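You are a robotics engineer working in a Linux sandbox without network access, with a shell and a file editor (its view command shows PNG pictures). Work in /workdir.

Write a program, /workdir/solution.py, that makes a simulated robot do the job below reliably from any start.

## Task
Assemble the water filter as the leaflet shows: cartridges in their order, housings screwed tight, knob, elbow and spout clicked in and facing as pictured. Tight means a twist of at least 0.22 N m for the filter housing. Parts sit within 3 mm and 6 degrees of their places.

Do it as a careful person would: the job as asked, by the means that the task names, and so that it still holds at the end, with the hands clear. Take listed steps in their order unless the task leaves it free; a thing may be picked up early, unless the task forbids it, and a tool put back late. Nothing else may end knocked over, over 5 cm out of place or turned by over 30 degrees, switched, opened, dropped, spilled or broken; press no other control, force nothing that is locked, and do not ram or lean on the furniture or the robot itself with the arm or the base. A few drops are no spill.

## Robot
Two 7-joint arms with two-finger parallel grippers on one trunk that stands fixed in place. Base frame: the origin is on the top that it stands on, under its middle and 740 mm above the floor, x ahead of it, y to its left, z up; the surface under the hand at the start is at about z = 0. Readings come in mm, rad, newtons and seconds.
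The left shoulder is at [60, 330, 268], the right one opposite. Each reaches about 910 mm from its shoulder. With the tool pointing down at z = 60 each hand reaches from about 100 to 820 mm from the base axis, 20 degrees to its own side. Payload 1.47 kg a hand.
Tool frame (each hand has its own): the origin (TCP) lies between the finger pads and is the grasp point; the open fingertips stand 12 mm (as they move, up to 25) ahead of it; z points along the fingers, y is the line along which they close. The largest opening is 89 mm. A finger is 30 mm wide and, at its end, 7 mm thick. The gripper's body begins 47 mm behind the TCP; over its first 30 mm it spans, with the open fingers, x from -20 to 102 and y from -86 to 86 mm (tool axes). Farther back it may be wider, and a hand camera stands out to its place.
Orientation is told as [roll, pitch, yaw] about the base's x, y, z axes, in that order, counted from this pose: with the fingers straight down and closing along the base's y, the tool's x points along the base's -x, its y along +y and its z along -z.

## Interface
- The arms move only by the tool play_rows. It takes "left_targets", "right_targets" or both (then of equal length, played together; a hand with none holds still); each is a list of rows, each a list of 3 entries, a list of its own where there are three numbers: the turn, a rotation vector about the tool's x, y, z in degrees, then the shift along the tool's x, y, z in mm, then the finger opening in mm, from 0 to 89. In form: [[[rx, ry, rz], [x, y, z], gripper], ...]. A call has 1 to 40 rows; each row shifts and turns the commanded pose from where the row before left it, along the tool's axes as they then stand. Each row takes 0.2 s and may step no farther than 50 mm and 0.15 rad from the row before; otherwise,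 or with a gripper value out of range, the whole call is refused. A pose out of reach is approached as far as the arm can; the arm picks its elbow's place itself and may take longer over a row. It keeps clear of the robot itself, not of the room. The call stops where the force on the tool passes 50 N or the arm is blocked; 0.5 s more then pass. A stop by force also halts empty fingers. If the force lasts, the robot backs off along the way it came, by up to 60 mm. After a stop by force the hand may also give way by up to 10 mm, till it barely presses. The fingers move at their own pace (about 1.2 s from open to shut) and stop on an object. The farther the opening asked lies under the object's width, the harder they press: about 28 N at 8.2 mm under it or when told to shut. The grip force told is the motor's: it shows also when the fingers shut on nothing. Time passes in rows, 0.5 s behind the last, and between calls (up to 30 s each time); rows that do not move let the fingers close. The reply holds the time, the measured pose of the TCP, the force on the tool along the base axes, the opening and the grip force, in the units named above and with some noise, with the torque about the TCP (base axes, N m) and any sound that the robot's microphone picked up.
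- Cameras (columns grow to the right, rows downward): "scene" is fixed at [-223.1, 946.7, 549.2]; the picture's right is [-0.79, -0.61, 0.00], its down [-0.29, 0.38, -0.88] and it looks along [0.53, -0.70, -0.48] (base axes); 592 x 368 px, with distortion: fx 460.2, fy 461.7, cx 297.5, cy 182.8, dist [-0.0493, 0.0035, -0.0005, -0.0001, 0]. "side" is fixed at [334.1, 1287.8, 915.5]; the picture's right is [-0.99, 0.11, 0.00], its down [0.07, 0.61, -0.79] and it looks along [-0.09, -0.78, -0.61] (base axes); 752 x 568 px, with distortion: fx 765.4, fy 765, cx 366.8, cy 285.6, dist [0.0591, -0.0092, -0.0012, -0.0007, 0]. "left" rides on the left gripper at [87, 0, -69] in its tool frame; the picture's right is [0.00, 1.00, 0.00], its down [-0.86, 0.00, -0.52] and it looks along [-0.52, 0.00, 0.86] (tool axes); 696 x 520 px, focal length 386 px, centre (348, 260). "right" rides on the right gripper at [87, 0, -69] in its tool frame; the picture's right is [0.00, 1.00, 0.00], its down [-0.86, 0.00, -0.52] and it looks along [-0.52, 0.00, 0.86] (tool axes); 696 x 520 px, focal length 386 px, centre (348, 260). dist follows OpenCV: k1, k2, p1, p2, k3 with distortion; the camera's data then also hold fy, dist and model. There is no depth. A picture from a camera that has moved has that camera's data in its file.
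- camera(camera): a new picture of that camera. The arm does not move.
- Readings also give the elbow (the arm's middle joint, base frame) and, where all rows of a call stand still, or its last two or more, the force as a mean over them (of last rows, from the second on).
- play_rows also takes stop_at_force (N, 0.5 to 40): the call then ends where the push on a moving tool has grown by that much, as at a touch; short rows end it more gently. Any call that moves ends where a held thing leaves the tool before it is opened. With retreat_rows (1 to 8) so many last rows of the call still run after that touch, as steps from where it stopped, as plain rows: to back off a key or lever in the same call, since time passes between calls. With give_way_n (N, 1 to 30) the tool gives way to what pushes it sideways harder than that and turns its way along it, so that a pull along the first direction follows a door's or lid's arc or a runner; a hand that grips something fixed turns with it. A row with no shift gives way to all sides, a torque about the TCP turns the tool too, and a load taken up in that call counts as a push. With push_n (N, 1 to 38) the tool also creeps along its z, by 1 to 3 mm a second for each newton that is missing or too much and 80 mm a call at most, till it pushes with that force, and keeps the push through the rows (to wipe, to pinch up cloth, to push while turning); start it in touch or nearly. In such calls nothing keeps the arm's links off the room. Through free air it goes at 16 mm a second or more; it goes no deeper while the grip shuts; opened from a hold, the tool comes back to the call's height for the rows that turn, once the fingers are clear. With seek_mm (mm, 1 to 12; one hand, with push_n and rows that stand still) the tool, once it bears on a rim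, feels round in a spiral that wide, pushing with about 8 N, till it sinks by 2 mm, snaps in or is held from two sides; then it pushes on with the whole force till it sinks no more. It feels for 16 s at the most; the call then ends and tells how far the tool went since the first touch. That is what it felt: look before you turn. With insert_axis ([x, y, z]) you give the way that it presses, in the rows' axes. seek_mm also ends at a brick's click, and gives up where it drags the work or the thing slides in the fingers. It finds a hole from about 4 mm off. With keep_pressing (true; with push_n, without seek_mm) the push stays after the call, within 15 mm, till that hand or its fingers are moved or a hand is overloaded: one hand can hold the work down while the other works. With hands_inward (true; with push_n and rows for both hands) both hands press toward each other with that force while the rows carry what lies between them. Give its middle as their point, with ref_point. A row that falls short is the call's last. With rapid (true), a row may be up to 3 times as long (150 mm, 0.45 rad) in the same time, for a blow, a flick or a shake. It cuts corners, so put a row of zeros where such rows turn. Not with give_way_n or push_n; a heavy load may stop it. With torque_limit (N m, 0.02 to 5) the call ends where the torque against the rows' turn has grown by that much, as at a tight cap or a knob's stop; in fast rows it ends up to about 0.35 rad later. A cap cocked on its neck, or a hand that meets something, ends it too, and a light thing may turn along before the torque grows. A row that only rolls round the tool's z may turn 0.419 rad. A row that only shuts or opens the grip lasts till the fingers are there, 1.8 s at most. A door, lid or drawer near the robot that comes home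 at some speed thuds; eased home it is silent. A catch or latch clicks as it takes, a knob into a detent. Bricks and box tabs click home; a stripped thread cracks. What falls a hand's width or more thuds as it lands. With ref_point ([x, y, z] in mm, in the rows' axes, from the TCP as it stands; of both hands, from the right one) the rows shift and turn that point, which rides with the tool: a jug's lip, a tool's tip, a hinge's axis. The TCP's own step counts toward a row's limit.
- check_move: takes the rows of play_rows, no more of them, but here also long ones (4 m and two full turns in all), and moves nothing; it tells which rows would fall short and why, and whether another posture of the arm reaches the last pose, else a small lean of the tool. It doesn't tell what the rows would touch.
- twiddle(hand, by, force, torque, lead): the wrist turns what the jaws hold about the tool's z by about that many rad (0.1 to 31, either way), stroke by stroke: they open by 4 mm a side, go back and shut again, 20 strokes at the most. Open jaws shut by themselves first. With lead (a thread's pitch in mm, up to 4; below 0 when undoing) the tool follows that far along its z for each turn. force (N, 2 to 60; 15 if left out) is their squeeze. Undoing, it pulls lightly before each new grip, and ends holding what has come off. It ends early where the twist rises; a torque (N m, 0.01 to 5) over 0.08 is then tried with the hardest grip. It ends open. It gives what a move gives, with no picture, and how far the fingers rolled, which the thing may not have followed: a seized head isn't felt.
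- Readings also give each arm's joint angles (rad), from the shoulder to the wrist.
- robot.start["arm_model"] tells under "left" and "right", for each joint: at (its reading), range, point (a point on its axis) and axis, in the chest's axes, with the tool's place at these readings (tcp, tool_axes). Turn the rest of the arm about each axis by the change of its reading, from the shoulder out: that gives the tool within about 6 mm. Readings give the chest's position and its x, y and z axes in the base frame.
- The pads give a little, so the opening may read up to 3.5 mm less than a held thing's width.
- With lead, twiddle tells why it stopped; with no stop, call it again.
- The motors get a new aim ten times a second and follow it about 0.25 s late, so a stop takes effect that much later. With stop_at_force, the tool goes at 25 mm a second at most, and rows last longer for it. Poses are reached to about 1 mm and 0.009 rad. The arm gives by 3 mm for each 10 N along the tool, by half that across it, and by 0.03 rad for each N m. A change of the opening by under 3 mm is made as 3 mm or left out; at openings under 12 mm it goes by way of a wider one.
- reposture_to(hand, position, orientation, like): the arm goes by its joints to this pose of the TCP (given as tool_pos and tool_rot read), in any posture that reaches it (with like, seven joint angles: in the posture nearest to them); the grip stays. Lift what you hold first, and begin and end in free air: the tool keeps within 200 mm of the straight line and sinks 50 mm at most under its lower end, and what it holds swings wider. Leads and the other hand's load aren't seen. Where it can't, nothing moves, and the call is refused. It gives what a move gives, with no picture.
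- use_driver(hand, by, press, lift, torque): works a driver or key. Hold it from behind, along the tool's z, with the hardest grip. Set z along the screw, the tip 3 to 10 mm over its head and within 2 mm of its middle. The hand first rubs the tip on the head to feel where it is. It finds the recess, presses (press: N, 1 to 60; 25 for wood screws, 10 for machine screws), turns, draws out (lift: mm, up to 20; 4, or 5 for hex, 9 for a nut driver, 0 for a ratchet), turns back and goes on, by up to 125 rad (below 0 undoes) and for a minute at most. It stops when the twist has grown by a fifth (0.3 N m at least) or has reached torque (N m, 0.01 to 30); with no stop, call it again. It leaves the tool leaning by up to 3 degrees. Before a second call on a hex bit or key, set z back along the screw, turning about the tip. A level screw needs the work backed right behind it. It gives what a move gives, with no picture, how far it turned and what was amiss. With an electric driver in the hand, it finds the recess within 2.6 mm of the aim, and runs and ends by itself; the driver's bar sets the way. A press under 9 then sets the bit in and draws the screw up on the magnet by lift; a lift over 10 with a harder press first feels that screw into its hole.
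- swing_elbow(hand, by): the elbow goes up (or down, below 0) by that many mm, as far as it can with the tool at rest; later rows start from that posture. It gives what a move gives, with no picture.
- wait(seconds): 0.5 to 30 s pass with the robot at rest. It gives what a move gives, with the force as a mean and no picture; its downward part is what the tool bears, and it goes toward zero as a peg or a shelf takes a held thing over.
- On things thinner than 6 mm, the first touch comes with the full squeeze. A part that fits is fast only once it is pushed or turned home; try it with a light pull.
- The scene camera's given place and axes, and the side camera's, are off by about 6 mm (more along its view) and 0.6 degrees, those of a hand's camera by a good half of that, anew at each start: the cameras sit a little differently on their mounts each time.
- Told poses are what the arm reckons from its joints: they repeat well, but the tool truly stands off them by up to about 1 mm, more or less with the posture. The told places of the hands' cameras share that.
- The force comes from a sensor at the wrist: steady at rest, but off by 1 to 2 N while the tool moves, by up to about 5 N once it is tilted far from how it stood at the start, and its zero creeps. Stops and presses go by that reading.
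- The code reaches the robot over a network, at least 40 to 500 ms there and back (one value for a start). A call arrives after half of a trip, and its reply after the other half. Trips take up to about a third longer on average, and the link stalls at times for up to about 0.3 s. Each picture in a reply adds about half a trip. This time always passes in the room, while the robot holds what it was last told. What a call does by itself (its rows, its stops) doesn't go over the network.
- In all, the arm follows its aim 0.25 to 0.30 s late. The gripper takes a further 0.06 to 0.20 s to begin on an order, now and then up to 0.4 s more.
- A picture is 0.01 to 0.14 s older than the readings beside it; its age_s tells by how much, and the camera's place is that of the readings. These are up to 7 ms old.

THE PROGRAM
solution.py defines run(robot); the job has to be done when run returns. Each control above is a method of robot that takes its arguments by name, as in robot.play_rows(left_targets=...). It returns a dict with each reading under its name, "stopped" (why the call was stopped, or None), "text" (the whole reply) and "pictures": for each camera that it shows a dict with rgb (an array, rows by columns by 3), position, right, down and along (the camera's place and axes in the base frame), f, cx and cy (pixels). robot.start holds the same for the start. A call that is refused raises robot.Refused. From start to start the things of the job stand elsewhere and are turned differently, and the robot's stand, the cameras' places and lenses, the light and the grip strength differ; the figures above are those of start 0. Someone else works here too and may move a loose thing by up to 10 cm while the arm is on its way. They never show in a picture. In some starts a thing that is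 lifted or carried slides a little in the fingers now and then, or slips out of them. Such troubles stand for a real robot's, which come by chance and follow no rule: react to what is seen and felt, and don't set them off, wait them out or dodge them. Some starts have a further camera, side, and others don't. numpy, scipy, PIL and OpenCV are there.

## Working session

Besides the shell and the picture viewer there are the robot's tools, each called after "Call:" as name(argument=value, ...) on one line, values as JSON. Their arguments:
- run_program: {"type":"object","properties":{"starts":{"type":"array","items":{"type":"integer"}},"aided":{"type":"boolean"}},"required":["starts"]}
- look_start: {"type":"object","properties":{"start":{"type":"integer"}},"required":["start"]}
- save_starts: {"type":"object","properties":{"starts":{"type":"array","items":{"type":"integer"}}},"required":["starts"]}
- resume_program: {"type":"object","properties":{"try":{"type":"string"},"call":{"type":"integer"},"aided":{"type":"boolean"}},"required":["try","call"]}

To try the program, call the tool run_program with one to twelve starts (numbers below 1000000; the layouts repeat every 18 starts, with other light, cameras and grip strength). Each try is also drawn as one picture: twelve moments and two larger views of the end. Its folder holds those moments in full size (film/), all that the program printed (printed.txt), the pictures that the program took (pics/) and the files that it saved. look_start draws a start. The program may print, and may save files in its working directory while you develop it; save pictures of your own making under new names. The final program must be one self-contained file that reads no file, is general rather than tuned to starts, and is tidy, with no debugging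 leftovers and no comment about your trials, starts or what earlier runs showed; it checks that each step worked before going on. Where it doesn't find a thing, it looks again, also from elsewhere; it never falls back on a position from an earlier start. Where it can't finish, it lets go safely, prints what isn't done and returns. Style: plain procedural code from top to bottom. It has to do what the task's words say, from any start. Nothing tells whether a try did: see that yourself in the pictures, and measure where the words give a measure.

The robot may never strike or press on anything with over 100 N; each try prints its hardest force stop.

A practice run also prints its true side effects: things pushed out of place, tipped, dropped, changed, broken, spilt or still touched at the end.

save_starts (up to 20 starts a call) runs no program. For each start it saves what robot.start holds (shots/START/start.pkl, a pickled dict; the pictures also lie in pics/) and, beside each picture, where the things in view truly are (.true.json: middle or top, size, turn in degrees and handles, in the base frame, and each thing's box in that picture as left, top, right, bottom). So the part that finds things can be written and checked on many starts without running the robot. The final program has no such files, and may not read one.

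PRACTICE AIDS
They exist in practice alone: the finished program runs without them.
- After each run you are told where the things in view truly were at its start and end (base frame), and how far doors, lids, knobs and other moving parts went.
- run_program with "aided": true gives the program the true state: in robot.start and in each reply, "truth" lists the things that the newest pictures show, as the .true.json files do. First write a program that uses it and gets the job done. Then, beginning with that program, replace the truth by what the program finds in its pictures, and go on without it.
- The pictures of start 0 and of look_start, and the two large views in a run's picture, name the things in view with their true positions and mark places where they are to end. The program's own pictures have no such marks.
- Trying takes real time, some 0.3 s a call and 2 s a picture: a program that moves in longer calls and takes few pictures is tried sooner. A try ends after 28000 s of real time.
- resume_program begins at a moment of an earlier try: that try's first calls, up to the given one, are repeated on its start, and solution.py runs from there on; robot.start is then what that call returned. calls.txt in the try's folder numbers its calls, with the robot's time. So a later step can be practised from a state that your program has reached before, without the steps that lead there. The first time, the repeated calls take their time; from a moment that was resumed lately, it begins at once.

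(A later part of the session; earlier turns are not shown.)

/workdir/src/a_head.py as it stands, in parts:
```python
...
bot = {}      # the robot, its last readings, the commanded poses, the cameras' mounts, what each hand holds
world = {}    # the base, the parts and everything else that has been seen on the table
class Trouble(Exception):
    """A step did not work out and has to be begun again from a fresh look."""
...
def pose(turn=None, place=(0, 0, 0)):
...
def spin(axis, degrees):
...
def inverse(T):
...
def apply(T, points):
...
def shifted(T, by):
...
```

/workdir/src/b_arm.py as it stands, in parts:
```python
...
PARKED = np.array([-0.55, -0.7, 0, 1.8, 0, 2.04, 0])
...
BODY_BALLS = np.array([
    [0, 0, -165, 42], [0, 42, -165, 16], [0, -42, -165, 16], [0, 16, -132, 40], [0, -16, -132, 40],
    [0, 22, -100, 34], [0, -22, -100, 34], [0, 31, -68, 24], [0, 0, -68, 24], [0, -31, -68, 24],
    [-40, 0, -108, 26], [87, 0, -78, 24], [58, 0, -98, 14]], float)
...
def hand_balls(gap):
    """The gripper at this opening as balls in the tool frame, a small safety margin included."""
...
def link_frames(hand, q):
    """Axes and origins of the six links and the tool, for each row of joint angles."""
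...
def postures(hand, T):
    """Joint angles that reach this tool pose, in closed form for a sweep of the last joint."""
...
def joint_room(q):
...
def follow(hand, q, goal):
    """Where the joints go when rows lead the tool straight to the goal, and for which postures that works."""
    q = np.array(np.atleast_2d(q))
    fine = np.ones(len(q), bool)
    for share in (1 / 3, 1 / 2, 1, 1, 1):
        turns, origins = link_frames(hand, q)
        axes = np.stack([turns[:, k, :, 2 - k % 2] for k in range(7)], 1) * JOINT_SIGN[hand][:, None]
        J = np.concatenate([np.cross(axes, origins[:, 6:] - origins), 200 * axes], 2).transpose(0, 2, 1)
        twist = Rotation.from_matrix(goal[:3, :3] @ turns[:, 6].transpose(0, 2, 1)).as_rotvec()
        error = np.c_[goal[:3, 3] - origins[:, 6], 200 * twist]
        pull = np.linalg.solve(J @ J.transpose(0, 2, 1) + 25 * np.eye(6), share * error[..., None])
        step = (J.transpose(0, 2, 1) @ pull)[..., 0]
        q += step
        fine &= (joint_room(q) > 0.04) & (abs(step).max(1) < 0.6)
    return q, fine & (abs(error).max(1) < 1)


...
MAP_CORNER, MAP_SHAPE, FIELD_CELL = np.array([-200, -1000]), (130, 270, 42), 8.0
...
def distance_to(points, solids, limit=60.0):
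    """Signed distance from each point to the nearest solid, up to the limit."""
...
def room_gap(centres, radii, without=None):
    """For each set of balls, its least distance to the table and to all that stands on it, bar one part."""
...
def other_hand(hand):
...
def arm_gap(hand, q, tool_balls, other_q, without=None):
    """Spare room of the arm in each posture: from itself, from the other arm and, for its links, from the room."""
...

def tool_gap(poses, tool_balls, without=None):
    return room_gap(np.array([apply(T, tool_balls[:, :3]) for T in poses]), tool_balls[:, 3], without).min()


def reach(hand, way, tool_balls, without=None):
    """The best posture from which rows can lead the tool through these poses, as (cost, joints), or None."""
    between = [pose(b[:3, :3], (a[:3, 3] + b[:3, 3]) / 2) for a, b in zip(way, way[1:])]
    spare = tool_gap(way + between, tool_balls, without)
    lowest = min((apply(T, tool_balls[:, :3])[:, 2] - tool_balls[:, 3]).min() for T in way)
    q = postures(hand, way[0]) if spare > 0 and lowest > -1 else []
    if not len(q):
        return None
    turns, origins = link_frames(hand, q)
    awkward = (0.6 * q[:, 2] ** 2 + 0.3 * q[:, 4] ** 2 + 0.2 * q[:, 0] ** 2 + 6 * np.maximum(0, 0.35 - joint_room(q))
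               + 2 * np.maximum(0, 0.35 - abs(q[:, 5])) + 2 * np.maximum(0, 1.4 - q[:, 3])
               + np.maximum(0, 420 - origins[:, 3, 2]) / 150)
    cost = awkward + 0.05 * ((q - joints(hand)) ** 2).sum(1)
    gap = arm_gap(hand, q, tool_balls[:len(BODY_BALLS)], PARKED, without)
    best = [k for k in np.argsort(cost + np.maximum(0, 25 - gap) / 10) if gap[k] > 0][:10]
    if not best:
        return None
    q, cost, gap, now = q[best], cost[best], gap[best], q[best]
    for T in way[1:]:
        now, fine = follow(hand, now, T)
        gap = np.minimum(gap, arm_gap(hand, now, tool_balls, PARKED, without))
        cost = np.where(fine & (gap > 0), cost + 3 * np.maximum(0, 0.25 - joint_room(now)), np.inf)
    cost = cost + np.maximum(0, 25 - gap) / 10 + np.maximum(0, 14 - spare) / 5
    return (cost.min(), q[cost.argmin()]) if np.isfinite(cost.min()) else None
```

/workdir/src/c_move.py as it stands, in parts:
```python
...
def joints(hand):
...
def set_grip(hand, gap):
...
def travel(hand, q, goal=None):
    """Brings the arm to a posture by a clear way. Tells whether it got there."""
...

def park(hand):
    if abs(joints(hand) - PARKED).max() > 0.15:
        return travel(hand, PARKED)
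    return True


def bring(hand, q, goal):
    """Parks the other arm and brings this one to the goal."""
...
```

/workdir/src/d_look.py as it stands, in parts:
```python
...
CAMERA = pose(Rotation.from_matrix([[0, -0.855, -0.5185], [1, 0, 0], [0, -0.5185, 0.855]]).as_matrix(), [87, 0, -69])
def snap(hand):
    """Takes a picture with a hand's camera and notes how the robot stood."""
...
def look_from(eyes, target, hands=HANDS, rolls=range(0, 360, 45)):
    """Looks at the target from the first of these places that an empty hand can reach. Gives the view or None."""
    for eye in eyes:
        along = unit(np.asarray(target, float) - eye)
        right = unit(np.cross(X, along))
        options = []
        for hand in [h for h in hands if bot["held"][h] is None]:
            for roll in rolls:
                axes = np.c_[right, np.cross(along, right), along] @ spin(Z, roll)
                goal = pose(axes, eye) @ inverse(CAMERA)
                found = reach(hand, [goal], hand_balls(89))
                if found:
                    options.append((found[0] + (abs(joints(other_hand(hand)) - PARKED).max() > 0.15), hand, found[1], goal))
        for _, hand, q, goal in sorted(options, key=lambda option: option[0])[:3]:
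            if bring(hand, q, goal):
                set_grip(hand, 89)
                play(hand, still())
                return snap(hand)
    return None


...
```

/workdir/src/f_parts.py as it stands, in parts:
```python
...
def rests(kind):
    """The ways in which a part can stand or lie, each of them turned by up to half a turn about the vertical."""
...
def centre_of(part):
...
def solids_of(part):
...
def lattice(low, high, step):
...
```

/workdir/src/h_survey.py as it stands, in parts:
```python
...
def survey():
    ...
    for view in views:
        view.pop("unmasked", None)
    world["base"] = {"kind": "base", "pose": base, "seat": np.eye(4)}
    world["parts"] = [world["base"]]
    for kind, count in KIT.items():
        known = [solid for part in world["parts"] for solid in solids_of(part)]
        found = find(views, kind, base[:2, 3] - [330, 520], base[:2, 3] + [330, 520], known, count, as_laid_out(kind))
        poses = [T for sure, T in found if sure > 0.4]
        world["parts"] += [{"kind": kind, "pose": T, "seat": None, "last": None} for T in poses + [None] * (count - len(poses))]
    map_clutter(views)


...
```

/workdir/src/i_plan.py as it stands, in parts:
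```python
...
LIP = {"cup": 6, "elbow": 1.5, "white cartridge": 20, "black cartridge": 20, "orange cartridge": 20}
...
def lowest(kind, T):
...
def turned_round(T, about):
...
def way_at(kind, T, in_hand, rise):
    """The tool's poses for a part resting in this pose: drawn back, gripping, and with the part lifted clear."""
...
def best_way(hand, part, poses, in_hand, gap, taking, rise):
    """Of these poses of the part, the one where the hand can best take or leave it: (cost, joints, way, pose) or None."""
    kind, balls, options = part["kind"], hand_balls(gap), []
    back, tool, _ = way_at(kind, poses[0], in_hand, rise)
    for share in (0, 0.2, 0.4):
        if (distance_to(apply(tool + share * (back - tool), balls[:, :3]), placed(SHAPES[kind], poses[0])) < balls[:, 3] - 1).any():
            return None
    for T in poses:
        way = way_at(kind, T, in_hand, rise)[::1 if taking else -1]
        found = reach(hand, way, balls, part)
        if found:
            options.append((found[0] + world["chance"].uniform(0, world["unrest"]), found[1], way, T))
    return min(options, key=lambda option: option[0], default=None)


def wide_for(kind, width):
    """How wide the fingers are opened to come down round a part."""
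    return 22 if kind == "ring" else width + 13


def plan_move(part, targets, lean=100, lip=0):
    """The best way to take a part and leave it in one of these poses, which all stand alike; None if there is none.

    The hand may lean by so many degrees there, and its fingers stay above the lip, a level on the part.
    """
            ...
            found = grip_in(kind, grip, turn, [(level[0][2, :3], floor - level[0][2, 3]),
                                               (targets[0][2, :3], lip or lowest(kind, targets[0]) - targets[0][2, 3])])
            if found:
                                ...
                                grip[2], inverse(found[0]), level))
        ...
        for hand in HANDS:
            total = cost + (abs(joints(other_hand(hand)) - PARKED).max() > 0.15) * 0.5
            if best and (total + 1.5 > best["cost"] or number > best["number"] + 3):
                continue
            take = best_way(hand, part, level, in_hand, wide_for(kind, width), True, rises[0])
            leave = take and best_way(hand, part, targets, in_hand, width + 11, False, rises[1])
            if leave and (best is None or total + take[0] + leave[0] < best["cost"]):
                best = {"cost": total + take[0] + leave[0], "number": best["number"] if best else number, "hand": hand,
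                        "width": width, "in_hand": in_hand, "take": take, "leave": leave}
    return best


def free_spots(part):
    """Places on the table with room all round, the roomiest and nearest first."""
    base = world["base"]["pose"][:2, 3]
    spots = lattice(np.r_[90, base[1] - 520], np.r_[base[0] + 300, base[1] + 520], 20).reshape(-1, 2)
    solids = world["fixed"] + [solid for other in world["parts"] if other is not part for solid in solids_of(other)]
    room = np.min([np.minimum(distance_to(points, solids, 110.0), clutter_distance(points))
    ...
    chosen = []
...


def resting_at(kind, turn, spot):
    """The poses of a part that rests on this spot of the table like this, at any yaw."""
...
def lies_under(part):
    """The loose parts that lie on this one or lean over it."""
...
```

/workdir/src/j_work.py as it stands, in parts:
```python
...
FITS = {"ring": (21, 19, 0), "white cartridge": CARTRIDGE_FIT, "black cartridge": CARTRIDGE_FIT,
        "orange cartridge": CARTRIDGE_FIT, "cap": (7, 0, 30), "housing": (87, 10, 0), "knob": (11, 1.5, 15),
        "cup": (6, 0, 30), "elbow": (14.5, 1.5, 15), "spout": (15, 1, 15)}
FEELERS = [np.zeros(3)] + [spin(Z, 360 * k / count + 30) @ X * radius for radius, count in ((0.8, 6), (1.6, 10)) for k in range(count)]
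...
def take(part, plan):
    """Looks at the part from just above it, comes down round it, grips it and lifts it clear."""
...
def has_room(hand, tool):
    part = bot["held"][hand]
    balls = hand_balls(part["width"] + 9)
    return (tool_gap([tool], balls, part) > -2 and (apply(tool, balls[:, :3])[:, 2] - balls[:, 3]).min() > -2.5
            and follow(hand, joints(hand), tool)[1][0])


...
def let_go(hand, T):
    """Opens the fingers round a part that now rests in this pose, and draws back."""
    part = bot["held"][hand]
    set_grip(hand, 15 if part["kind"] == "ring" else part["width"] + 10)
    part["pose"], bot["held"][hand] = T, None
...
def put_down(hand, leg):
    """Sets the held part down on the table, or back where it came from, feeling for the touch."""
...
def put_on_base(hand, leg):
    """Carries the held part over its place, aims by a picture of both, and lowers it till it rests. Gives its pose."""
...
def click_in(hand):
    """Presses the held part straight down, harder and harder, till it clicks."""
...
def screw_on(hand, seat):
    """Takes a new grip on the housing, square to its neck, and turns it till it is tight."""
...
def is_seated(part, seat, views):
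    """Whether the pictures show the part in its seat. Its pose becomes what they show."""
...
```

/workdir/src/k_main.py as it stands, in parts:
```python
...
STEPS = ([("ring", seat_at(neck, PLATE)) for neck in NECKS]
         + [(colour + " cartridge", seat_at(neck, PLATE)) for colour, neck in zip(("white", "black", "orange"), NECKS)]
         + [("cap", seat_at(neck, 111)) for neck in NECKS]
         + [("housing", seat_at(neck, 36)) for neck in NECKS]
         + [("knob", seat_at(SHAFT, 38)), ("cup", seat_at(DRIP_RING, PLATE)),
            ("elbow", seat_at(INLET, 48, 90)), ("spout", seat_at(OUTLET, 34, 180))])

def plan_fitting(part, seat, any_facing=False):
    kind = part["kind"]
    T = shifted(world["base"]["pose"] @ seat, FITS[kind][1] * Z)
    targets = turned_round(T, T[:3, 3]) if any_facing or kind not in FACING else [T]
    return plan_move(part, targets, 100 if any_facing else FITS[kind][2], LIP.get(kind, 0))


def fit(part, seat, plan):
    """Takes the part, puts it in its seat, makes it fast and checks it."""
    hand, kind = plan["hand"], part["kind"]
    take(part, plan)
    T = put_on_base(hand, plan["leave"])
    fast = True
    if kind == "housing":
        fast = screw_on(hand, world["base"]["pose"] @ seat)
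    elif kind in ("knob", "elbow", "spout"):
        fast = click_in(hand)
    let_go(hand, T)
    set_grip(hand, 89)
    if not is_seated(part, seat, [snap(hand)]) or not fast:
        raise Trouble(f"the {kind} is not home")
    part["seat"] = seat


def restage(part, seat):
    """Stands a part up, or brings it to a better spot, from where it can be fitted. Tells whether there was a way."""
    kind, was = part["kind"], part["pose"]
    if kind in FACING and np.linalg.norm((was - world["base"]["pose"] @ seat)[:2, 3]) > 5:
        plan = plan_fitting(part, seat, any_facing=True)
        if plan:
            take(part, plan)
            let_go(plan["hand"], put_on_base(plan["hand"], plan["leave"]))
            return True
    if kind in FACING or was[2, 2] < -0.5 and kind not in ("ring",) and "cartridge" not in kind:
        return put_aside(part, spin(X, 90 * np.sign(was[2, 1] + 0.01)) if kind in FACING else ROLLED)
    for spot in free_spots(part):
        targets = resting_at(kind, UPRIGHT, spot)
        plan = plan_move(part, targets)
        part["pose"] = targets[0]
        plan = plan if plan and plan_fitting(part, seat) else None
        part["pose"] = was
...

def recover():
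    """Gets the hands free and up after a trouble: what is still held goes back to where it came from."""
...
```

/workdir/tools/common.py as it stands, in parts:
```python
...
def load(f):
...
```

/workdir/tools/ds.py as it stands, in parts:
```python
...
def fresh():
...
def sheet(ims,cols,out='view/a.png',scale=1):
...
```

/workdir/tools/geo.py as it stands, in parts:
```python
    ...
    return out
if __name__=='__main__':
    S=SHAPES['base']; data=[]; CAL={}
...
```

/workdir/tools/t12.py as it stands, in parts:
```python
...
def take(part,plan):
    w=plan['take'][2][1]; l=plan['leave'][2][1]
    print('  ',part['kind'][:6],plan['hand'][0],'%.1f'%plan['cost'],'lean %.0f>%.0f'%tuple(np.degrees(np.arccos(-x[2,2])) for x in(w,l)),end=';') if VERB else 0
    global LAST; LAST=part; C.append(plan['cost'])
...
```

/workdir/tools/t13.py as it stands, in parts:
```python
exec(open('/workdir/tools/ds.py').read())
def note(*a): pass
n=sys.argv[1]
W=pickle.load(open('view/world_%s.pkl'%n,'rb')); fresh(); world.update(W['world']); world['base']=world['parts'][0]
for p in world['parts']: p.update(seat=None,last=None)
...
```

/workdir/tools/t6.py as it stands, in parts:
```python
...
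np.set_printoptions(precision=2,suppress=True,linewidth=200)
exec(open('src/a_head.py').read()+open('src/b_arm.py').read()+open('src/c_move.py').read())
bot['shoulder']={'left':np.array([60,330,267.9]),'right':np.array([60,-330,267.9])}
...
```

```bash
cd /workdir && python - <<'EOF'
import re
p='src/b_arm.py'; s=open(p).read()
s=s.replace('''        twist = Rotation.from_matrix(goal[:3, :3] @ turns[:, 6].transpose(0, 2, 1)).as_rotvec()
        error = np.c_[goal[:3, 3] - origins[:, 6], 200 * twist]''','''        twist = Rotation.from_matrix(goal[..., :3, :3] @ turns[:, 6].transpose(0, 2, 1)).as_rotvec()
        error = np.c_[goal[..., :3, 3] - origins[:, 6], 200 * twist]''')
i=s.index('def tool_gap(')
s=s[:i]+'''def tool_gap(poses, tool_balls, without=None):
    """For each list of poses, the tool's least distance to the table and to all that stands on it, bar one part."""
    poses = np.asarray(poses)
    centres = poses[..., None, :3, 3] + tool_balls[:, :3] @ np.swapaxes(poses[..., :3, :3], -1, -2)
    floor = (centres[..., 2] - tool_balls[:, 3]).min(-1) + 1
    return np.where(floor > 0, room_gap(centres, tool_balls[:, 3], without), floor).min(-1)


def reach(hand, ways, tool_balls, without=None):
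    """Which of these lists of poses rows can lead the tool through best, as (cost, first joints, number), or None."""
    ways = np.array(ways)
    between = ways[:, 1:].copy()
    between[..., 3] = (ways[:, 1:, :, 3] + ways[:, :-1, :, 3]) / 2
    spare = tool_gap(np.concatenate([ways, between], 1), tool_balls, without)
    found = [(k, postures(hand, ways[k, 0])) for k in np.flatnonzero(spare > 0)]
    if not sum(len(q) for _, q in found):
        return None
    number, q = np.concatenate([np.full(len(q), k) for k, q in found]), np.vstack([q for _, q in found])
    awkward = (0.6 * q[:, 2] ** 2 + 0.3 * q[:, 4] ** 2 + 0.2 * q[:, 0] ** 2 + 6 * np.maximum(0, 0.35 - joint_room(q))
               + 2 * np.maximum(0, 0.35 - abs(q[:, 5])) + 2 * np.maximum(0, 1.4 - q[:, 3])
               + np.maximum(0, 420 - link_frames(hand, q)[1][:, 3, 2]) / 150)
    tight = np.maximum(0, 14 - spare) / 5 + world["chance"].uniform(0, world["unrest"], len(ways))
    costs = awkward + 0.05 * ((q - joints(hand)) ** 2).sum(1) + tight[number]
    best = None
    for batch in np.array_split(np.argsort(costs), len(q) // 60 + 1)[:12]:
        if best and costs[batch[0]] > best[0] - 0.3:
            break
        gap = arm_gap(hand, q[batch], tool_balls[:len(BODY_BALLS)], PARKED, without)
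        batch, gap = batch[gap > 0], gap[gap > 0]
        now, cost = q[batch], costs[batch]
        for step in range(1, ways.shape[1] if len(batch) else 0):
            now, fine = follow(hand, now, ways[number[batch], step])
            gap = np.minimum(gap, arm_gap(hand, now, tool_balls[:len(BODY_BALLS)], PARKED, without))
            cost = np.where(fine & (gap > 0), cost + 3 * np.maximum(0, 0.25 - joint_room(now)), np.inf)
        cost = cost + np.maximum(0, 25 - gap) / 10
        if cost.min(initial=np.inf) < (best[0] if best else np.inf):
            best = cost.min(), q[batch[cost.argmin()]], number[batch[cost.argmin()]]
    return best


'''
open(p,'w').write(s)

p='src/d_look.py'; s=open(p).read()
a=s.index('        options = []\n'); b=s.index('            if bring(hand, q, goal):')
s=s[:a]+'''        goals = [pose(np.c_[right, np.cross(along, right), along] @ spin(Z, roll), eye) @ inverse(CAMERA) for roll in rolls]
        options = []
        for hand in [h for h in hands if bot["held"][h] is None]:
            found = reach(hand, [[goal] for goal in goals], hand_balls(89))
            if found:
                options.append((found[0] + (not is_parked(other_hand(hand))), hand, found[1], goals[found[2]]))
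        for _, hand, q, goal in sorted(options, key=lambda option: option[0]):
'''+s[b:]
open(p,'w').write(s)

p='src/c_move.py'; s=open(p).read()
s=s.replace('''def park(hand):
    if abs(joints(hand) - PARKED).max() > 0.15:
        return travel(hand, PARKED)
    return True
''','''def is_parked(hand):
    return abs(joints(hand) - PARKED).max() < 0.15


def park(hand):
    return is_parked(hand) or travel(hand, PARKED)
''')
open(p,'w').write(s)

p='src/i_plan.py'; s=open(p).read()
s=s.replace('''    kind, balls, options = part["kind"], hand_balls(gap), []
''','''    kind, balls = part["kind"], hand_balls(gap)
''')
a=s.index('    for T in poses:\n        way = way_at'); b=s.index('def wide_for')
s=s[:a]+'''    ways = [way_at(kind, T, in_hand, rise)[::1 if taking else -1] for T in poses]
    found = reach(hand, ways, balls, part)
    return found and (found[0], found[1], ways[found[2]], poses[found[2]])


'''+s[b:]
s=s.replace('''    return 22 if kind == "ring" else width + 13
''','''    return 22 if kind == "ring" else width + 13


def loose_for(kind, width):
    """How wide they are opened to let it go."""
    return 14 if kind == "ring" else width + 10
''')
s=s.replace('best_way(hand, part, targets, in_hand, width + 11, False','best_way(hand, part, targets, in_hand, loose_for(kind, width), False')
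s=s.replace('(abs(joints(other_hand(hand)) - PARKED).max() > 0.15) * 0.5','0.5 * (not is_parked(other_hand(hand)))')
open(p,'w').write(s)
p='src/j_work.py'; s=open(p).read()
s=s.replace('''    balls = hand_balls(part["width"] + 9)
    return (tool_gap([tool], balls, part) > -2 and (apply(tool, balls[:, :3])[:, 2] - balls[:, 3]).min() > -2.5
            and follow(hand, joints(hand), tool)[1][0])''','''    return (tool_gap([tool], hand_balls(loose_for(part["kind"], part["width"])), part) > -2
            and follow(hand, joints(hand), tool)[1][0])''')
s=s.replace('set_grip(hand, 15 if part["kind"] == "ring" else part["width"] + 10)','set_grip(hand, loose_for(part["kind"], part["width"]))')
open(p,'w').write(s)
p='tools/t12.py'; s=open(p).read()
s=s.replace('np.arccos(-x[2,2])','np.arccos(np.clip(-x[2,2],-1,1))')
open(p,'w').write(s)
EOF
timeout 500 python tools/t12.py 0 v
```

```text
   ring l 4.9 lean 0>0;   ring l 5.8 lean 0>0;   ring l 5.8 lean 0>0;   white  l 0.9 lean 0>0;   black  l 0.8 lean 0>0;   orange l 2.2 lean 15>15;   cap l 2.4 lean 0>0;   cap l 7.1 lean 30>30;   cap l 1.6 lean 0>0;   housin r 7.0 lean 30>60;   housin r 8.9 lean 0>0;   housin r 8.2 lean 15>75;   housin r 1.7 lean 0>0;   elbow l 3.8 lean 0>0;   housin l 2.9 lean 30>60;   housin l 1.4 lean 0>0;   knob l 3.4 lean 0>0;   cup r 3.2 lean 1>0;   elbow l 7.6 lean 15>75;   elbow l 11.0 lean 0>0;   spout r 1.0 lean 1>0;
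 0 moves 21 max cost 11.0 time 6
```

```bash
cd /workdir && (timeout 560 python tools/t12.py 2,3,4,5,7 v > /tmp/a1.txt 2>&1 & timeout 560 python tools/t12.py 8,9,10,14,15 v > /tmp/a2.txt 2>&1; wait); cat /tmp/a1.txt /tmp/a2.txt | sed 's/lean //g; s/   / /g'
```

```text
 ring l 3.1 0>0; ring l 2.8 0>0; ring l 3.1 0>0; white  l 1.7 15>15; black  l 1.7 1>0; orange l 0.7 0>0; cap r 2.7 0>0; cap r 1.7 0>0; cap l 6.3 30>30; housin r 5.3 30>60; housin l 3.7 0>0; cup l 0.5 1>0; cup l 0.2 0>0; cup l 0.2 0>0; cup l 0.2 0>0; cup l 0.2 0>0; cup l 0.2 0>0;2 TROUBLE no hand can get at the housing
 knob l 1.3 0>0; cup l 2.7 0>0; housin r 4.6 15>15;2 TROUBLE no hand can get at the elbow
 spout r 0.2 0>0;
 2 moves 21 max cost 6.3 time 16
 ring l 4.0 0>0; ring l 2.8 0>0; ring l 2.9 0>0; white  l 0.4 0>0; black  l 0.2 0>0; orange l 2.1 15>15; cap l 1.8 0>0; cap l 1.8 0>0; cap l 5.3 30>30; housin l 5.6 0>90; housin l 3.9 0>0; housin r 13.2 1>90; housin r 2.4 0>0; knob l 0.9 0>0; elbow l 3.6 1>0;3 TROUBLE no hand can get at the housing
 knob l 2.1 0>0; cup l 2.6 1>0; elbow l 6.5 15>75; elbow r 3.4 0>0; spout r 0.8 30>30; spout l 1.2 0>0;
 3 moves 21 max cost 13.2 time 6
 ring l 3.3 0>0; ring l 4.4 0>0; ring l 3.0 0>0; white  l 0.4 0>0; black  l 0.4 0>0; orange l 1.8 1>0; cap r 2.9 0>0; cap r 3.8 15>15; cap l 2.5 0>0; housin r 4.2 45>45; housin r 5.9 0>0; housin r 3.4 45>45; housin r 1.2 0>0;4 TROUBLE no hand can get at the housing
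 knob r 1.7 0>0; cup r 3.9 17>15; elbow r 1.7 0>0; elbow l 7.1 15>75; elbow l 5.2 0>0; spout r 0.7 1>0;
 4 moves 19 max cost 7.1 time 5
 ring l 3.4 0>0; ring l 2.9 0>0; ring l 4.4 0>0; white  l 2.4 15>15; black  l 0.1 0>0; orange l 0.1 0>0; cap l 1.7 0>0; cap l 1.8 0>0; cap l 1.9 0>0; housin l 1.2 1>0; housin l 7.2 45>45; housin l 5.6 0>0; housin l 4.0 45>45; housin l 1.3 0>0; knob l 2.0 30>30; knob l 3.9 0>0; cup l 2.3 1>0; elbow l 9.2 15>75; elbow l 10.3 0>0; spout r 1.8 0>0;
 5 moves 20 max cost 10.3 time 4
 ring l 3.1 0>0; ring l 3.1 0>0; ring l 2.9 0>0; white  l 0.3 0>0; black  l 0.4 0>0; orange l 0.3 0>0; cap l 3.8 15>15; cap l 1.6 0>0; cap l 1.7 0>0; housin l 10.2 0>90; housin l 4.6 0>0;7 TROUBLE no hand can get at the housing
7 TROUBLE no hand can get at the housing
 knob l 4.0 0>0; cup l 4.2 15>15; elbow l 2.7 0>0; elbow l 7.6 15>75; elbow l 3.0 0>0; spout l 0.2 0>0;
 7 moves 17 max cost 10.2 time 6
 ring l 4.9 0>0; ring l 2.9 0>0; ring l 3.0 0>0; white  l 0.2 0>0; black  l 2.9 30>30; orange l 0.1 0>0; cap l 6.2 30>30; cap l 1.6 0>0; cap l 1.5 0>0; elbow l 2.5 0>0; cup l 0.3 1>0; cup l 0.2 0>0; cup l 0.1 0>0; cup l 0.1 0>0; cup l 0.1 0>0; cup l 0.3 0>0; cup l 0.5 0>0; cup l 0.3 0>0; cup l 0.1 0>0; cup l 0.5 0>0; cup l 0.7 0>0; knob l 3.0 0>0; cup l 2.4 0>0; elbow l 6.3 15>75; elbow l 4.2 0>0; spout l 1.3 0>0;
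 8 moves 26 max cost 6.3 time 40
 ring l 3.0 0>0; ring l 2.8 0>0; ring l 2.9 0>0; white  l 0.1 0>0; black  l 0.8 1>0; orange l 0.4 0>0; cap l 4.4 15>15; cap l 5.6 30>30; cap l 1.7 0>0; housin l 1.8 1>0; housin l 1.9 30>60; housin l 1.9 0>0; housin l 6.5 1>90; housin l 4.9 0>0; knob l 2.7 0>0; cup l 2.2 0>0;9 TROUBLE no hand can get at the elbow
 spout l 1.3 1>0;
 9 moves 17 max cost 6.5 time 4
 ring l 3.0 0>0; ring l 2.8 0>0; ring l 3.3 0>0; white  l 0.2 0>0; black  l 3.2 30>30; orange l 1.8 15>15; cap l 1.8 0>0; cap l 4.2 15>15;10 TROUBLE list index out of range
 housin l 5.9 14>75; housin l 6.2 0>0; housin l 2.6 45>45; housin r 3.4 0>0; cup l 1.1 0>0; cup l 0.2 0>0;10 TROUBLE no hand can get at the housing
 knob r 2.4 1>0; cup r 2.2 0>0; elbow l 6.5 16>15; elbow l 11.3 0>0; elbow l 6.8 15>75; elbow l 5.5 0>0; spout l 0.9 1>0;
 10 moves 21 max cost 11.3 time 7
 ring l 3.1 1>0; ring r 4.1 0>0; ring l 3.7 0>0; white  l 0.2 0>0; black  l 0.4 0>0; orange l 2.3 15>15; cap l 1.7 0>0; cap l 1.6 0>0; cap l 1.8 0>0; housin r 4.3 45>45; housin r 1.4 0>0; housin l 4.4 30>60; housin l 3.7 0>0; cup l 1.0 0>0; cup l 0.2 0>0; elbow r 1.2 0>0;14 TROUBLE no hand can get at the housing
 knob r 2.9 15>15; cup r 2.3 0>0; elbow r 0.5 0>0; elbow r 0.2 0>0; elbow r 0.2 0>0; elbow r 0.2 0>0; spout r 0.8 30>30; spout l 1.4 0>0;
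 14 moves 24 max cost 4.4 time 7
 ring l 3.1 0>0; ring l 3.2 1>0; ring l 3.0 0>0; white  l 0.4 0>0; black  l 0.4 0>0; orange l 2.9 30>30; cap l 3.9 15>15; cap l 1.6 0>0; cap l 1.7 0>0; housin l 3.3 45>45; housin l 1.1 0>0; housin l 2.9 45>45; housin l 5.6 0>0; housin l 9.1 15>75; housin l 1.3 0>0; knob l 7.2 15>15; cup l 4.5 1>0; elbow l 6.9 15>75; elbow l 4.7 0>0; spout l 1.0 1>0;
 15 moves 20 max cost 9.1 time 4
```

```bash
cd /workdir && cat > tools/t14.py <<'EOF'
exec(open('/workdir/tools/ds.py').read())
COL={'red':(255,0,0),'white':(255,255,255),'black':(0,0,0),'orange':(255,140,0),'blue':(0,0,255),'clear':(150,220,255),'glossy':(60,0,60),'metal':(170,170,170),'green':(0,170,0),'chrome':(200,200,200),None:(120,60,60)}
def topview(label=''):
    b=world['base']['pose'][1,3]
    xs=np.arange(700,-100,-2.5); ys=np.arange(b+560,b-560,-2.5)
    G=np.stack(np.meshgrid(xs,ys,indexing='ij'),-1).reshape(-1,2)
    H=ndimage.map_coordinates(world['heights'],((G-MAP_CORNER)/FIELD_CELL-.5).T,order=0,mode='nearest')
    im=np.zeros((len(G),3),np.uint8)+np.array([190,160,120],np.uint8); im[H>0]=np.c_[200-H[H>0]*.6,100+0*H[H>0],200-H[H>0]*.6].clip(0,255)
    for z in (3,13,25,40,60,100,150):
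        for s in world['fixed']+[s for p in world['parts'] for s in solids_of(p)]:
            near=np.linalg.norm(G-s[0][:2,3],axis=1)<np.linalg.norm(s[1])+3
            if near.any():
                k=np.flatnonzero(near)[distance_to(np.c_[G[near],np.full(near.sum(),z)],[s])<0.5]; im[k]=COL[s[3]]
    im=im.reshape(len(xs),len(ys),3).copy(); cv2.putText(im,label,(5,20),0,0.7,(255,255,0),2); return im
if __name__=='__main__':
  ims=[]
  for n in sys.argv[1].split(','):
    W=pickle.load(open('view/world_%s.pkl'%n,'rb')); fresh(); world.update(W['world']); world['base']=world['parts'][0]
    ims.append(topview(n))
  sheet(ims,3)
EOF
python tools/t14.py 2,3,4,7,8,9,10,14,0
```

```text
(no output)
```

View /workdir/view/a.png

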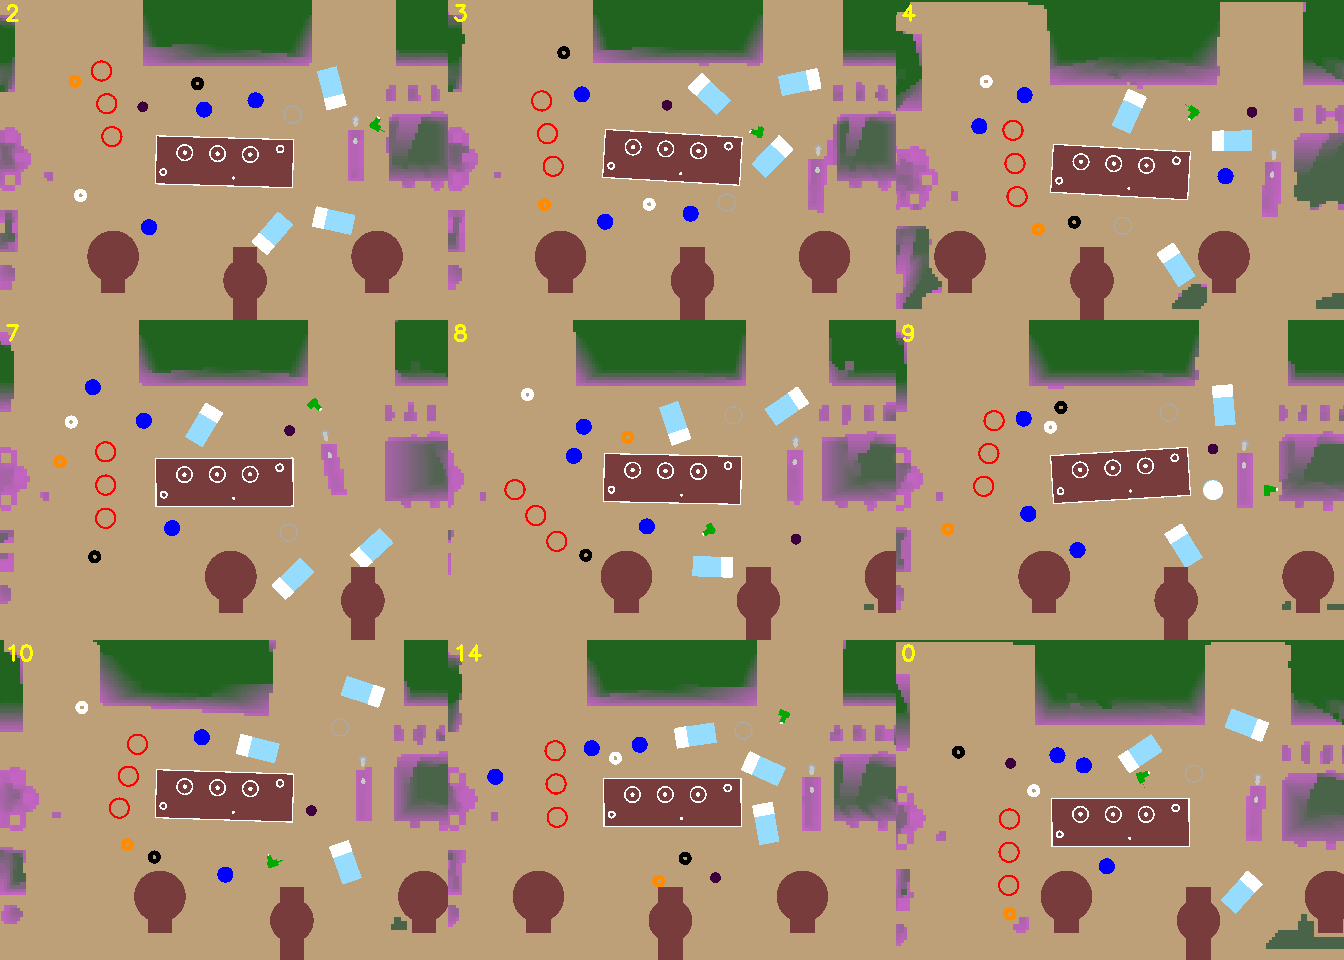

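```bash
cd /workdir && python - <<'EOF'
p='src/k_main.py'; s=open(p).read()
a=s.index('def plan_fitting'); b=s.index('def recover')
s=s[:a]+'''def plan_fitting(part, seat, any_facing=False):
    """The move that puts a part in its seat, or only sets it into its socket facing any way."""
    kind = part["kind"]
    T = shifted(world["base"]["pose"] @ seat, FITS[kind][1] * Z)
    targets = turned_round(T, T[:3, 3]) if any_facing or kind not in FACING else [T]
    plan = plan_move(part, targets, 100 if any_facing else FITS[kind][2], LIP.get(kind, 0))
    return plan and {**plan, "end": "socket" if any_facing else "seat"}


def best_with_sequel(part, plans, plan_sequel):
    """Of these moves, the one that costs least together with what has to follow it."""
    was, options = part["pose"], []
    for plan in filter(None, plans):
        part["pose"] = plan["leave"][3]
        sequel = plan_sequel()
        part["pose"] = was
        if sequel:
            options.append({**plan, "cost": plan["cost"] + sequel["cost"]})
    return min(options, key=lambda option: option["cost"], default=None)


def plan_standing(part, seat, spots):
    """A move that stands the part up, in its socket or on one of these spots, so that the next one can fit it."""
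    if part["kind"] in FACING:
        plans = [plan_fitting(part, seat, any_facing=True)]
    else:
        plans = [plan_move(part, resting_at(part["kind"], UPRIGHT, spot)) for spot in spots]
    return best_with_sequel(part, plans, lambda: plan_fitting(part, seat))


def plan_laying(part, seat, spots):
    """A move that lays the part on its side on one of these spots, turned so that it can be stood up from there."""
    turns = [spin(X, 90), spin(X, -90)] if part["kind"] in FACING else [ROLLED] * (part["kind"] != "ring")
    for spot, turn in product(spots, turns):
        plans = [plan_move(part, [T]) for T in resting_at(part["kind"], turn, spot)[::2]]
        plan = best_with_sequel(part, plans, lambda: plan_fitting(part, seat) or plan_standing(part, seat, [spot]))
        if plan:
            return plan
    return None


def plan_clearing(part, away_from):
    """A move that takes a part out of the way, to rest as it does now."""
    turn = max(rests(part["kind"]), key=lambda rest: rest[2] @ part["pose"][2, :3])
    spots = [] if part["kind"] in FACING and turn[2, 2] > 0.5 else free_spots(part, away_from)
    return next(filter(None, (plan_move(part, resting_at(part["kind"], turn, spot)) for spot in spots)), None)


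def carry_out(part, seat, plan):
    """Takes the part and leaves it as planned. In its seat, it is made fast and checked."""
    hand, kind = plan["hand"], part["kind"]
    part["moves"] += 1
    take(part, plan)
    if plan["end"] == "table":
        return put_down(hand, plan["leave"])
    T = put_on_base(hand, plan["leave"])
    if plan["end"] == "socket":
        return let_go(hand, T)
    fast = True
    if kind == "housing":
        fast = screw_on(hand, world["base"]["pose"] @ seat)
    elif kind in ("knob", "elbow", "spout"):
        fast = click_in(hand)
    let_go(hand, T)
    set_grip(hand, 89)
    if not is_seated(part, seat, [snap(hand)]) or not fast:
        raise Trouble(f"the {kind} is not home")
    part["seat"] = seat


def is_raised(part):
    return lowest(part["kind"], part["pose"]) > 4 and part["kind"] not in ("ring", "spout")


def advance(kind, seat):
    """Does the next thing that brings such a part nearer to this seat."""
    loose = [part for part in world["parts"] if part["seat"] is None]
    for part in loose:
        if part["pose"] is None and part["last"] is not None and not search(part):
            part["last"] = None
    place = (world["base"]["pose"] @ seat)[:3, 3]
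    ours = [part for part in loose if part["kind"] == kind]
    seen = [part for part in ours if part["pose"] is not None]
    others = [part for part in loose if part["kind"] != kind and part["pose"] is not None]
    if not seen:
        for other in filter(is_raised, others):
            under, plan = centre_of(other), plan_clearing(other, [centre_of(other)])
            if plan:
                carry_out(other, None, plan)
                ours[0]["last"] = under[:2]
                return
        if not search(ours[0]):
            raise Trouble(f"no {kind} is to be seen")
        return
    free = [part for part in seen if not lies_under(part)]
    for planner in (lambda part: plan_fitting(part, seat), lambda part: plan_standing(part, seat, free_spots(part)),
                    lambda part: plan_laying(part, seat, free_spots(part)[:4])):
        options = [(plan["cost"] + 2 * part["troubles"], k, plan) for k, part in enumerate(free) for plan in [planner(part)] if plan]
        if options:
            _, k, plan = min(options)
            return carry_out(free[k], seat, plan)
    places = [centre_of(part) for part in seen] + [place]
    near = [(min(np.linalg.norm((centre_of(other) - at)[:2]) for at in places), k) for k, other in enumerate(others)]
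    for _, k in sorted((distance + 60 * others[k]["moves"], k) for distance, k in near if distance < 150):
        plan = plan_clearing(others[k], places)
        if plan:
            return carry_out(others[k], None, plan)
    raise Trouble(f"no hand can get at the {kind}")


'''+s[b:]
s=s.replace('plan["cost"] + 2 * part["troubles"]','plan["cost"]')
open(p,'w').write(s)

p='src/i_plan.py'; s=open(p).read()
s=s.replace('''def free_spots(part):
    """Places on the table with room all round, the roomiest and nearest first."""
    base = world["base"]["pose"][:2, 3]
    spots = lattice(np.r_[90, base[1] - 520], np.r_[base[0] + 300, base[1] + 520], 20).reshape(-1, 2)
''','''def free_spots(part, away_from=()):
    """Places on the table with room all round, the roomiest and nearest first."""
    base = world["base"]["pose"][:2, 3]
    spots = lattice(np.r_[90, base[1] - 520], np.r_[base[0] + 300, base[1] + 520], 20).reshape(-1, 2)
    for place in away_from:
        spots = spots[np.linalg.norm(spots - place[:2], axis=1) > 170]
''')
s=s.replace('''"width": width, "in_hand": in_hand, "take": take, "leave": leave}''','''"width": width, "in_hand": in_hand, "take": take, "leave": leave, "end": "table"}''')
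open(p,'w').write(s)
p='src/h_survey.py'; s=open(p).read()
s=s.replace('"seat": None, "last": None}','"seat": None, "last": None, "moves": 0}')
open(p,'w').write(s)
p='src/j_work.py'; s=open(p).read()
s=s.replace('"elbow": (14.5, 1.5, 15)','"elbow": (14.5, 1.5, 100)')
open(p,'w').write(s)
EOF
cat > tools/t12.py <<'EOF'
# offline planning over the recorded layouts
exec(open('/workdir/tools/ds.py').read())
def note(*a): pass
def carry_out(part,seat,plan):
    w=plan['take'][2][1]; l=plan['leave'][2][1]; part['moves']+=1
    print(part['kind'][:4],plan['hand'][0],plan['end'][:2],'%.0f'%plan['cost'],'%.0f>%.0f'%tuple(np.degrees(np.arccos(np.clip(-x[2,2],-1,1))) for x in(w,l)),end='; ') if VERB and (plan['cost']>5 or plan['end']!='seat') else 0
    C.append(plan['cost'])
    bot['reading'][plan['hand']+'_joint angles']=plan['leave'][1]; bot['reading'][other_hand(plan['hand'])+'_joint angles']=PARKED
    part['pose']=plan['leave'][3]
    if plan['end']=='seat': part.update(pose=world['base']['pose']@seat,seat=seat)
def search(part): return False
def recover(): pass
VERB=len(sys.argv)>2
for n in sys.argv[1].split(','):
    W=pickle.load(open('view/world_%s.pkl'%n,'rb')); fresh(); world.update(W['world']); world['base']=world['parts'][0]; C=[]
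    for p in world['parts']: p.update(seat=None,last=None,moves=0)
    world['base']['seat']=np.eye(4); t0=time.time()
    for kind,seat in STEPS:
        world['unrest']=0
        for k in range(5):
            if any(p['seat'] is seat for p in world['parts']): break
            try: advance(kind,seat)
            except (Trouble,IndexError) as e: print('TROUBLE',e,end='; '); break
    print('\n ' if VERB else '',n,'moves',len(C),'max cost %.1f'%max(C),'time %.0f'%(time.time()-t0))
EOF
(timeout 560 python tools/t12.py 0,2,3,4,5,7 v > /tmp/a1.txt 2>&1 & timeout 560 python tools/t12.py 8,9,10,14,15 v > /tmp/a2.txt 2>&1; wait); cat /tmp/a1.txt /tmp/a2.txt
```

```text
ring l se 6 0>0; ring l se 6 0>0; cap l se 7 30>30; hous l ta 5 0>90; hous r ta 8 30>60; elbo l ta 5 0>0; hous l ta 5 30>60; elbo l so 19 15>75; elbo l se 11 0>0; 
  0 moves 21 max cost 18.6 time 20
cap l se 6 30>30; hous r ta 5 30>60; hous r ta 6 0>0; hous r ta 4 30>60; hous r ta 14 31>30; hous r ta 4 45>45; TROUBLE no hand can get at the elbow; 
  2 moves 20 max cost 14.1 time 32
cap l se 5 30>30; hous l ta 7 0>90; hous r ta 13 1>90; hous l ta 9 30>30; hous l ta 4 45>45; elbo l ta 13 15>15; elbo l so 9 15>75; spou r so 2 30>30; 
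  3 moves 23 max cost 13.1 time 27
hous r ta 5 45>45; hous r ta 5 45>45; hous r ta 8 14>15; hous l ta 4 30>60; elbo r ta 12 0>0; elbo l so 11 15>75; elbo l se 5 0>0; 
  4 moves 22 max cost 12.3 time 23
hous l ta 5 45>45; hous l ta 8 45>45; knob l ta 4 30>30; elbo l so 18 15>75; elbo l se 10 0>0; 
  5 moves 20 max cost 17.9 time 14
hous l ta 11 0>90; hous l ta 5 0>0; hous l ta 3 30>60; knob l ta 2 15>15; TROUBLE no hand can get at the housing; knob l se 8 15>15; cup l se 5 15>15; elbo l ta 12 0>0; elbo l so 10 15>75; 
  7 moves 21 max cost 12.0 time 24
cap l se 6 30>30; hous l ta 3 0>0; hous l ta 3 45>45; hous l ta 7 0>0; hous l ta 4 30>60; hous l ta 11 1>0; hous l ta 4 30>60; elbo l so 13 15>75; elbo l se 6 0>0; 
  8 moves 23 max cost 12.7 time 44
cap l se 6 30>30; hous l ta 3 30>60; hous l ta 6 1>90; TROUBLE no hand can get at the elbow; 
  9 moves 17 max cost 6.4 time 16
elbo l ta 6 16>15; TROUBLE list index out of range; hous l ta 3 45>45; hous l ta 6 14>75; hous r ta 6 0>0; hous r ta 3 30>60; elbo l ta 17 0>0; elbo l so 11 15>75; elbo l se 5 0>0; 
  10 moves 22 max cost 17.3 time 26
hous l ta 5 30>60; hous r ta 6 45>45; cup l ta 1 0>0; elbo r ta 1 0>0; TROUBLE no hand can get at the housing; elbo r ta 10 0>0; elbo l so 9 15>75; spou r so 2 30>30; 
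  14 moves 22 max cost 10.0 time 30
hous l ta 4 45>45; hous l ta 5 45>45; hous l ta 9 15>75; knob l se 7 15>15; elbo l so 11 15>75; 
  15 moves 20 max cost 10.7 time 19
```

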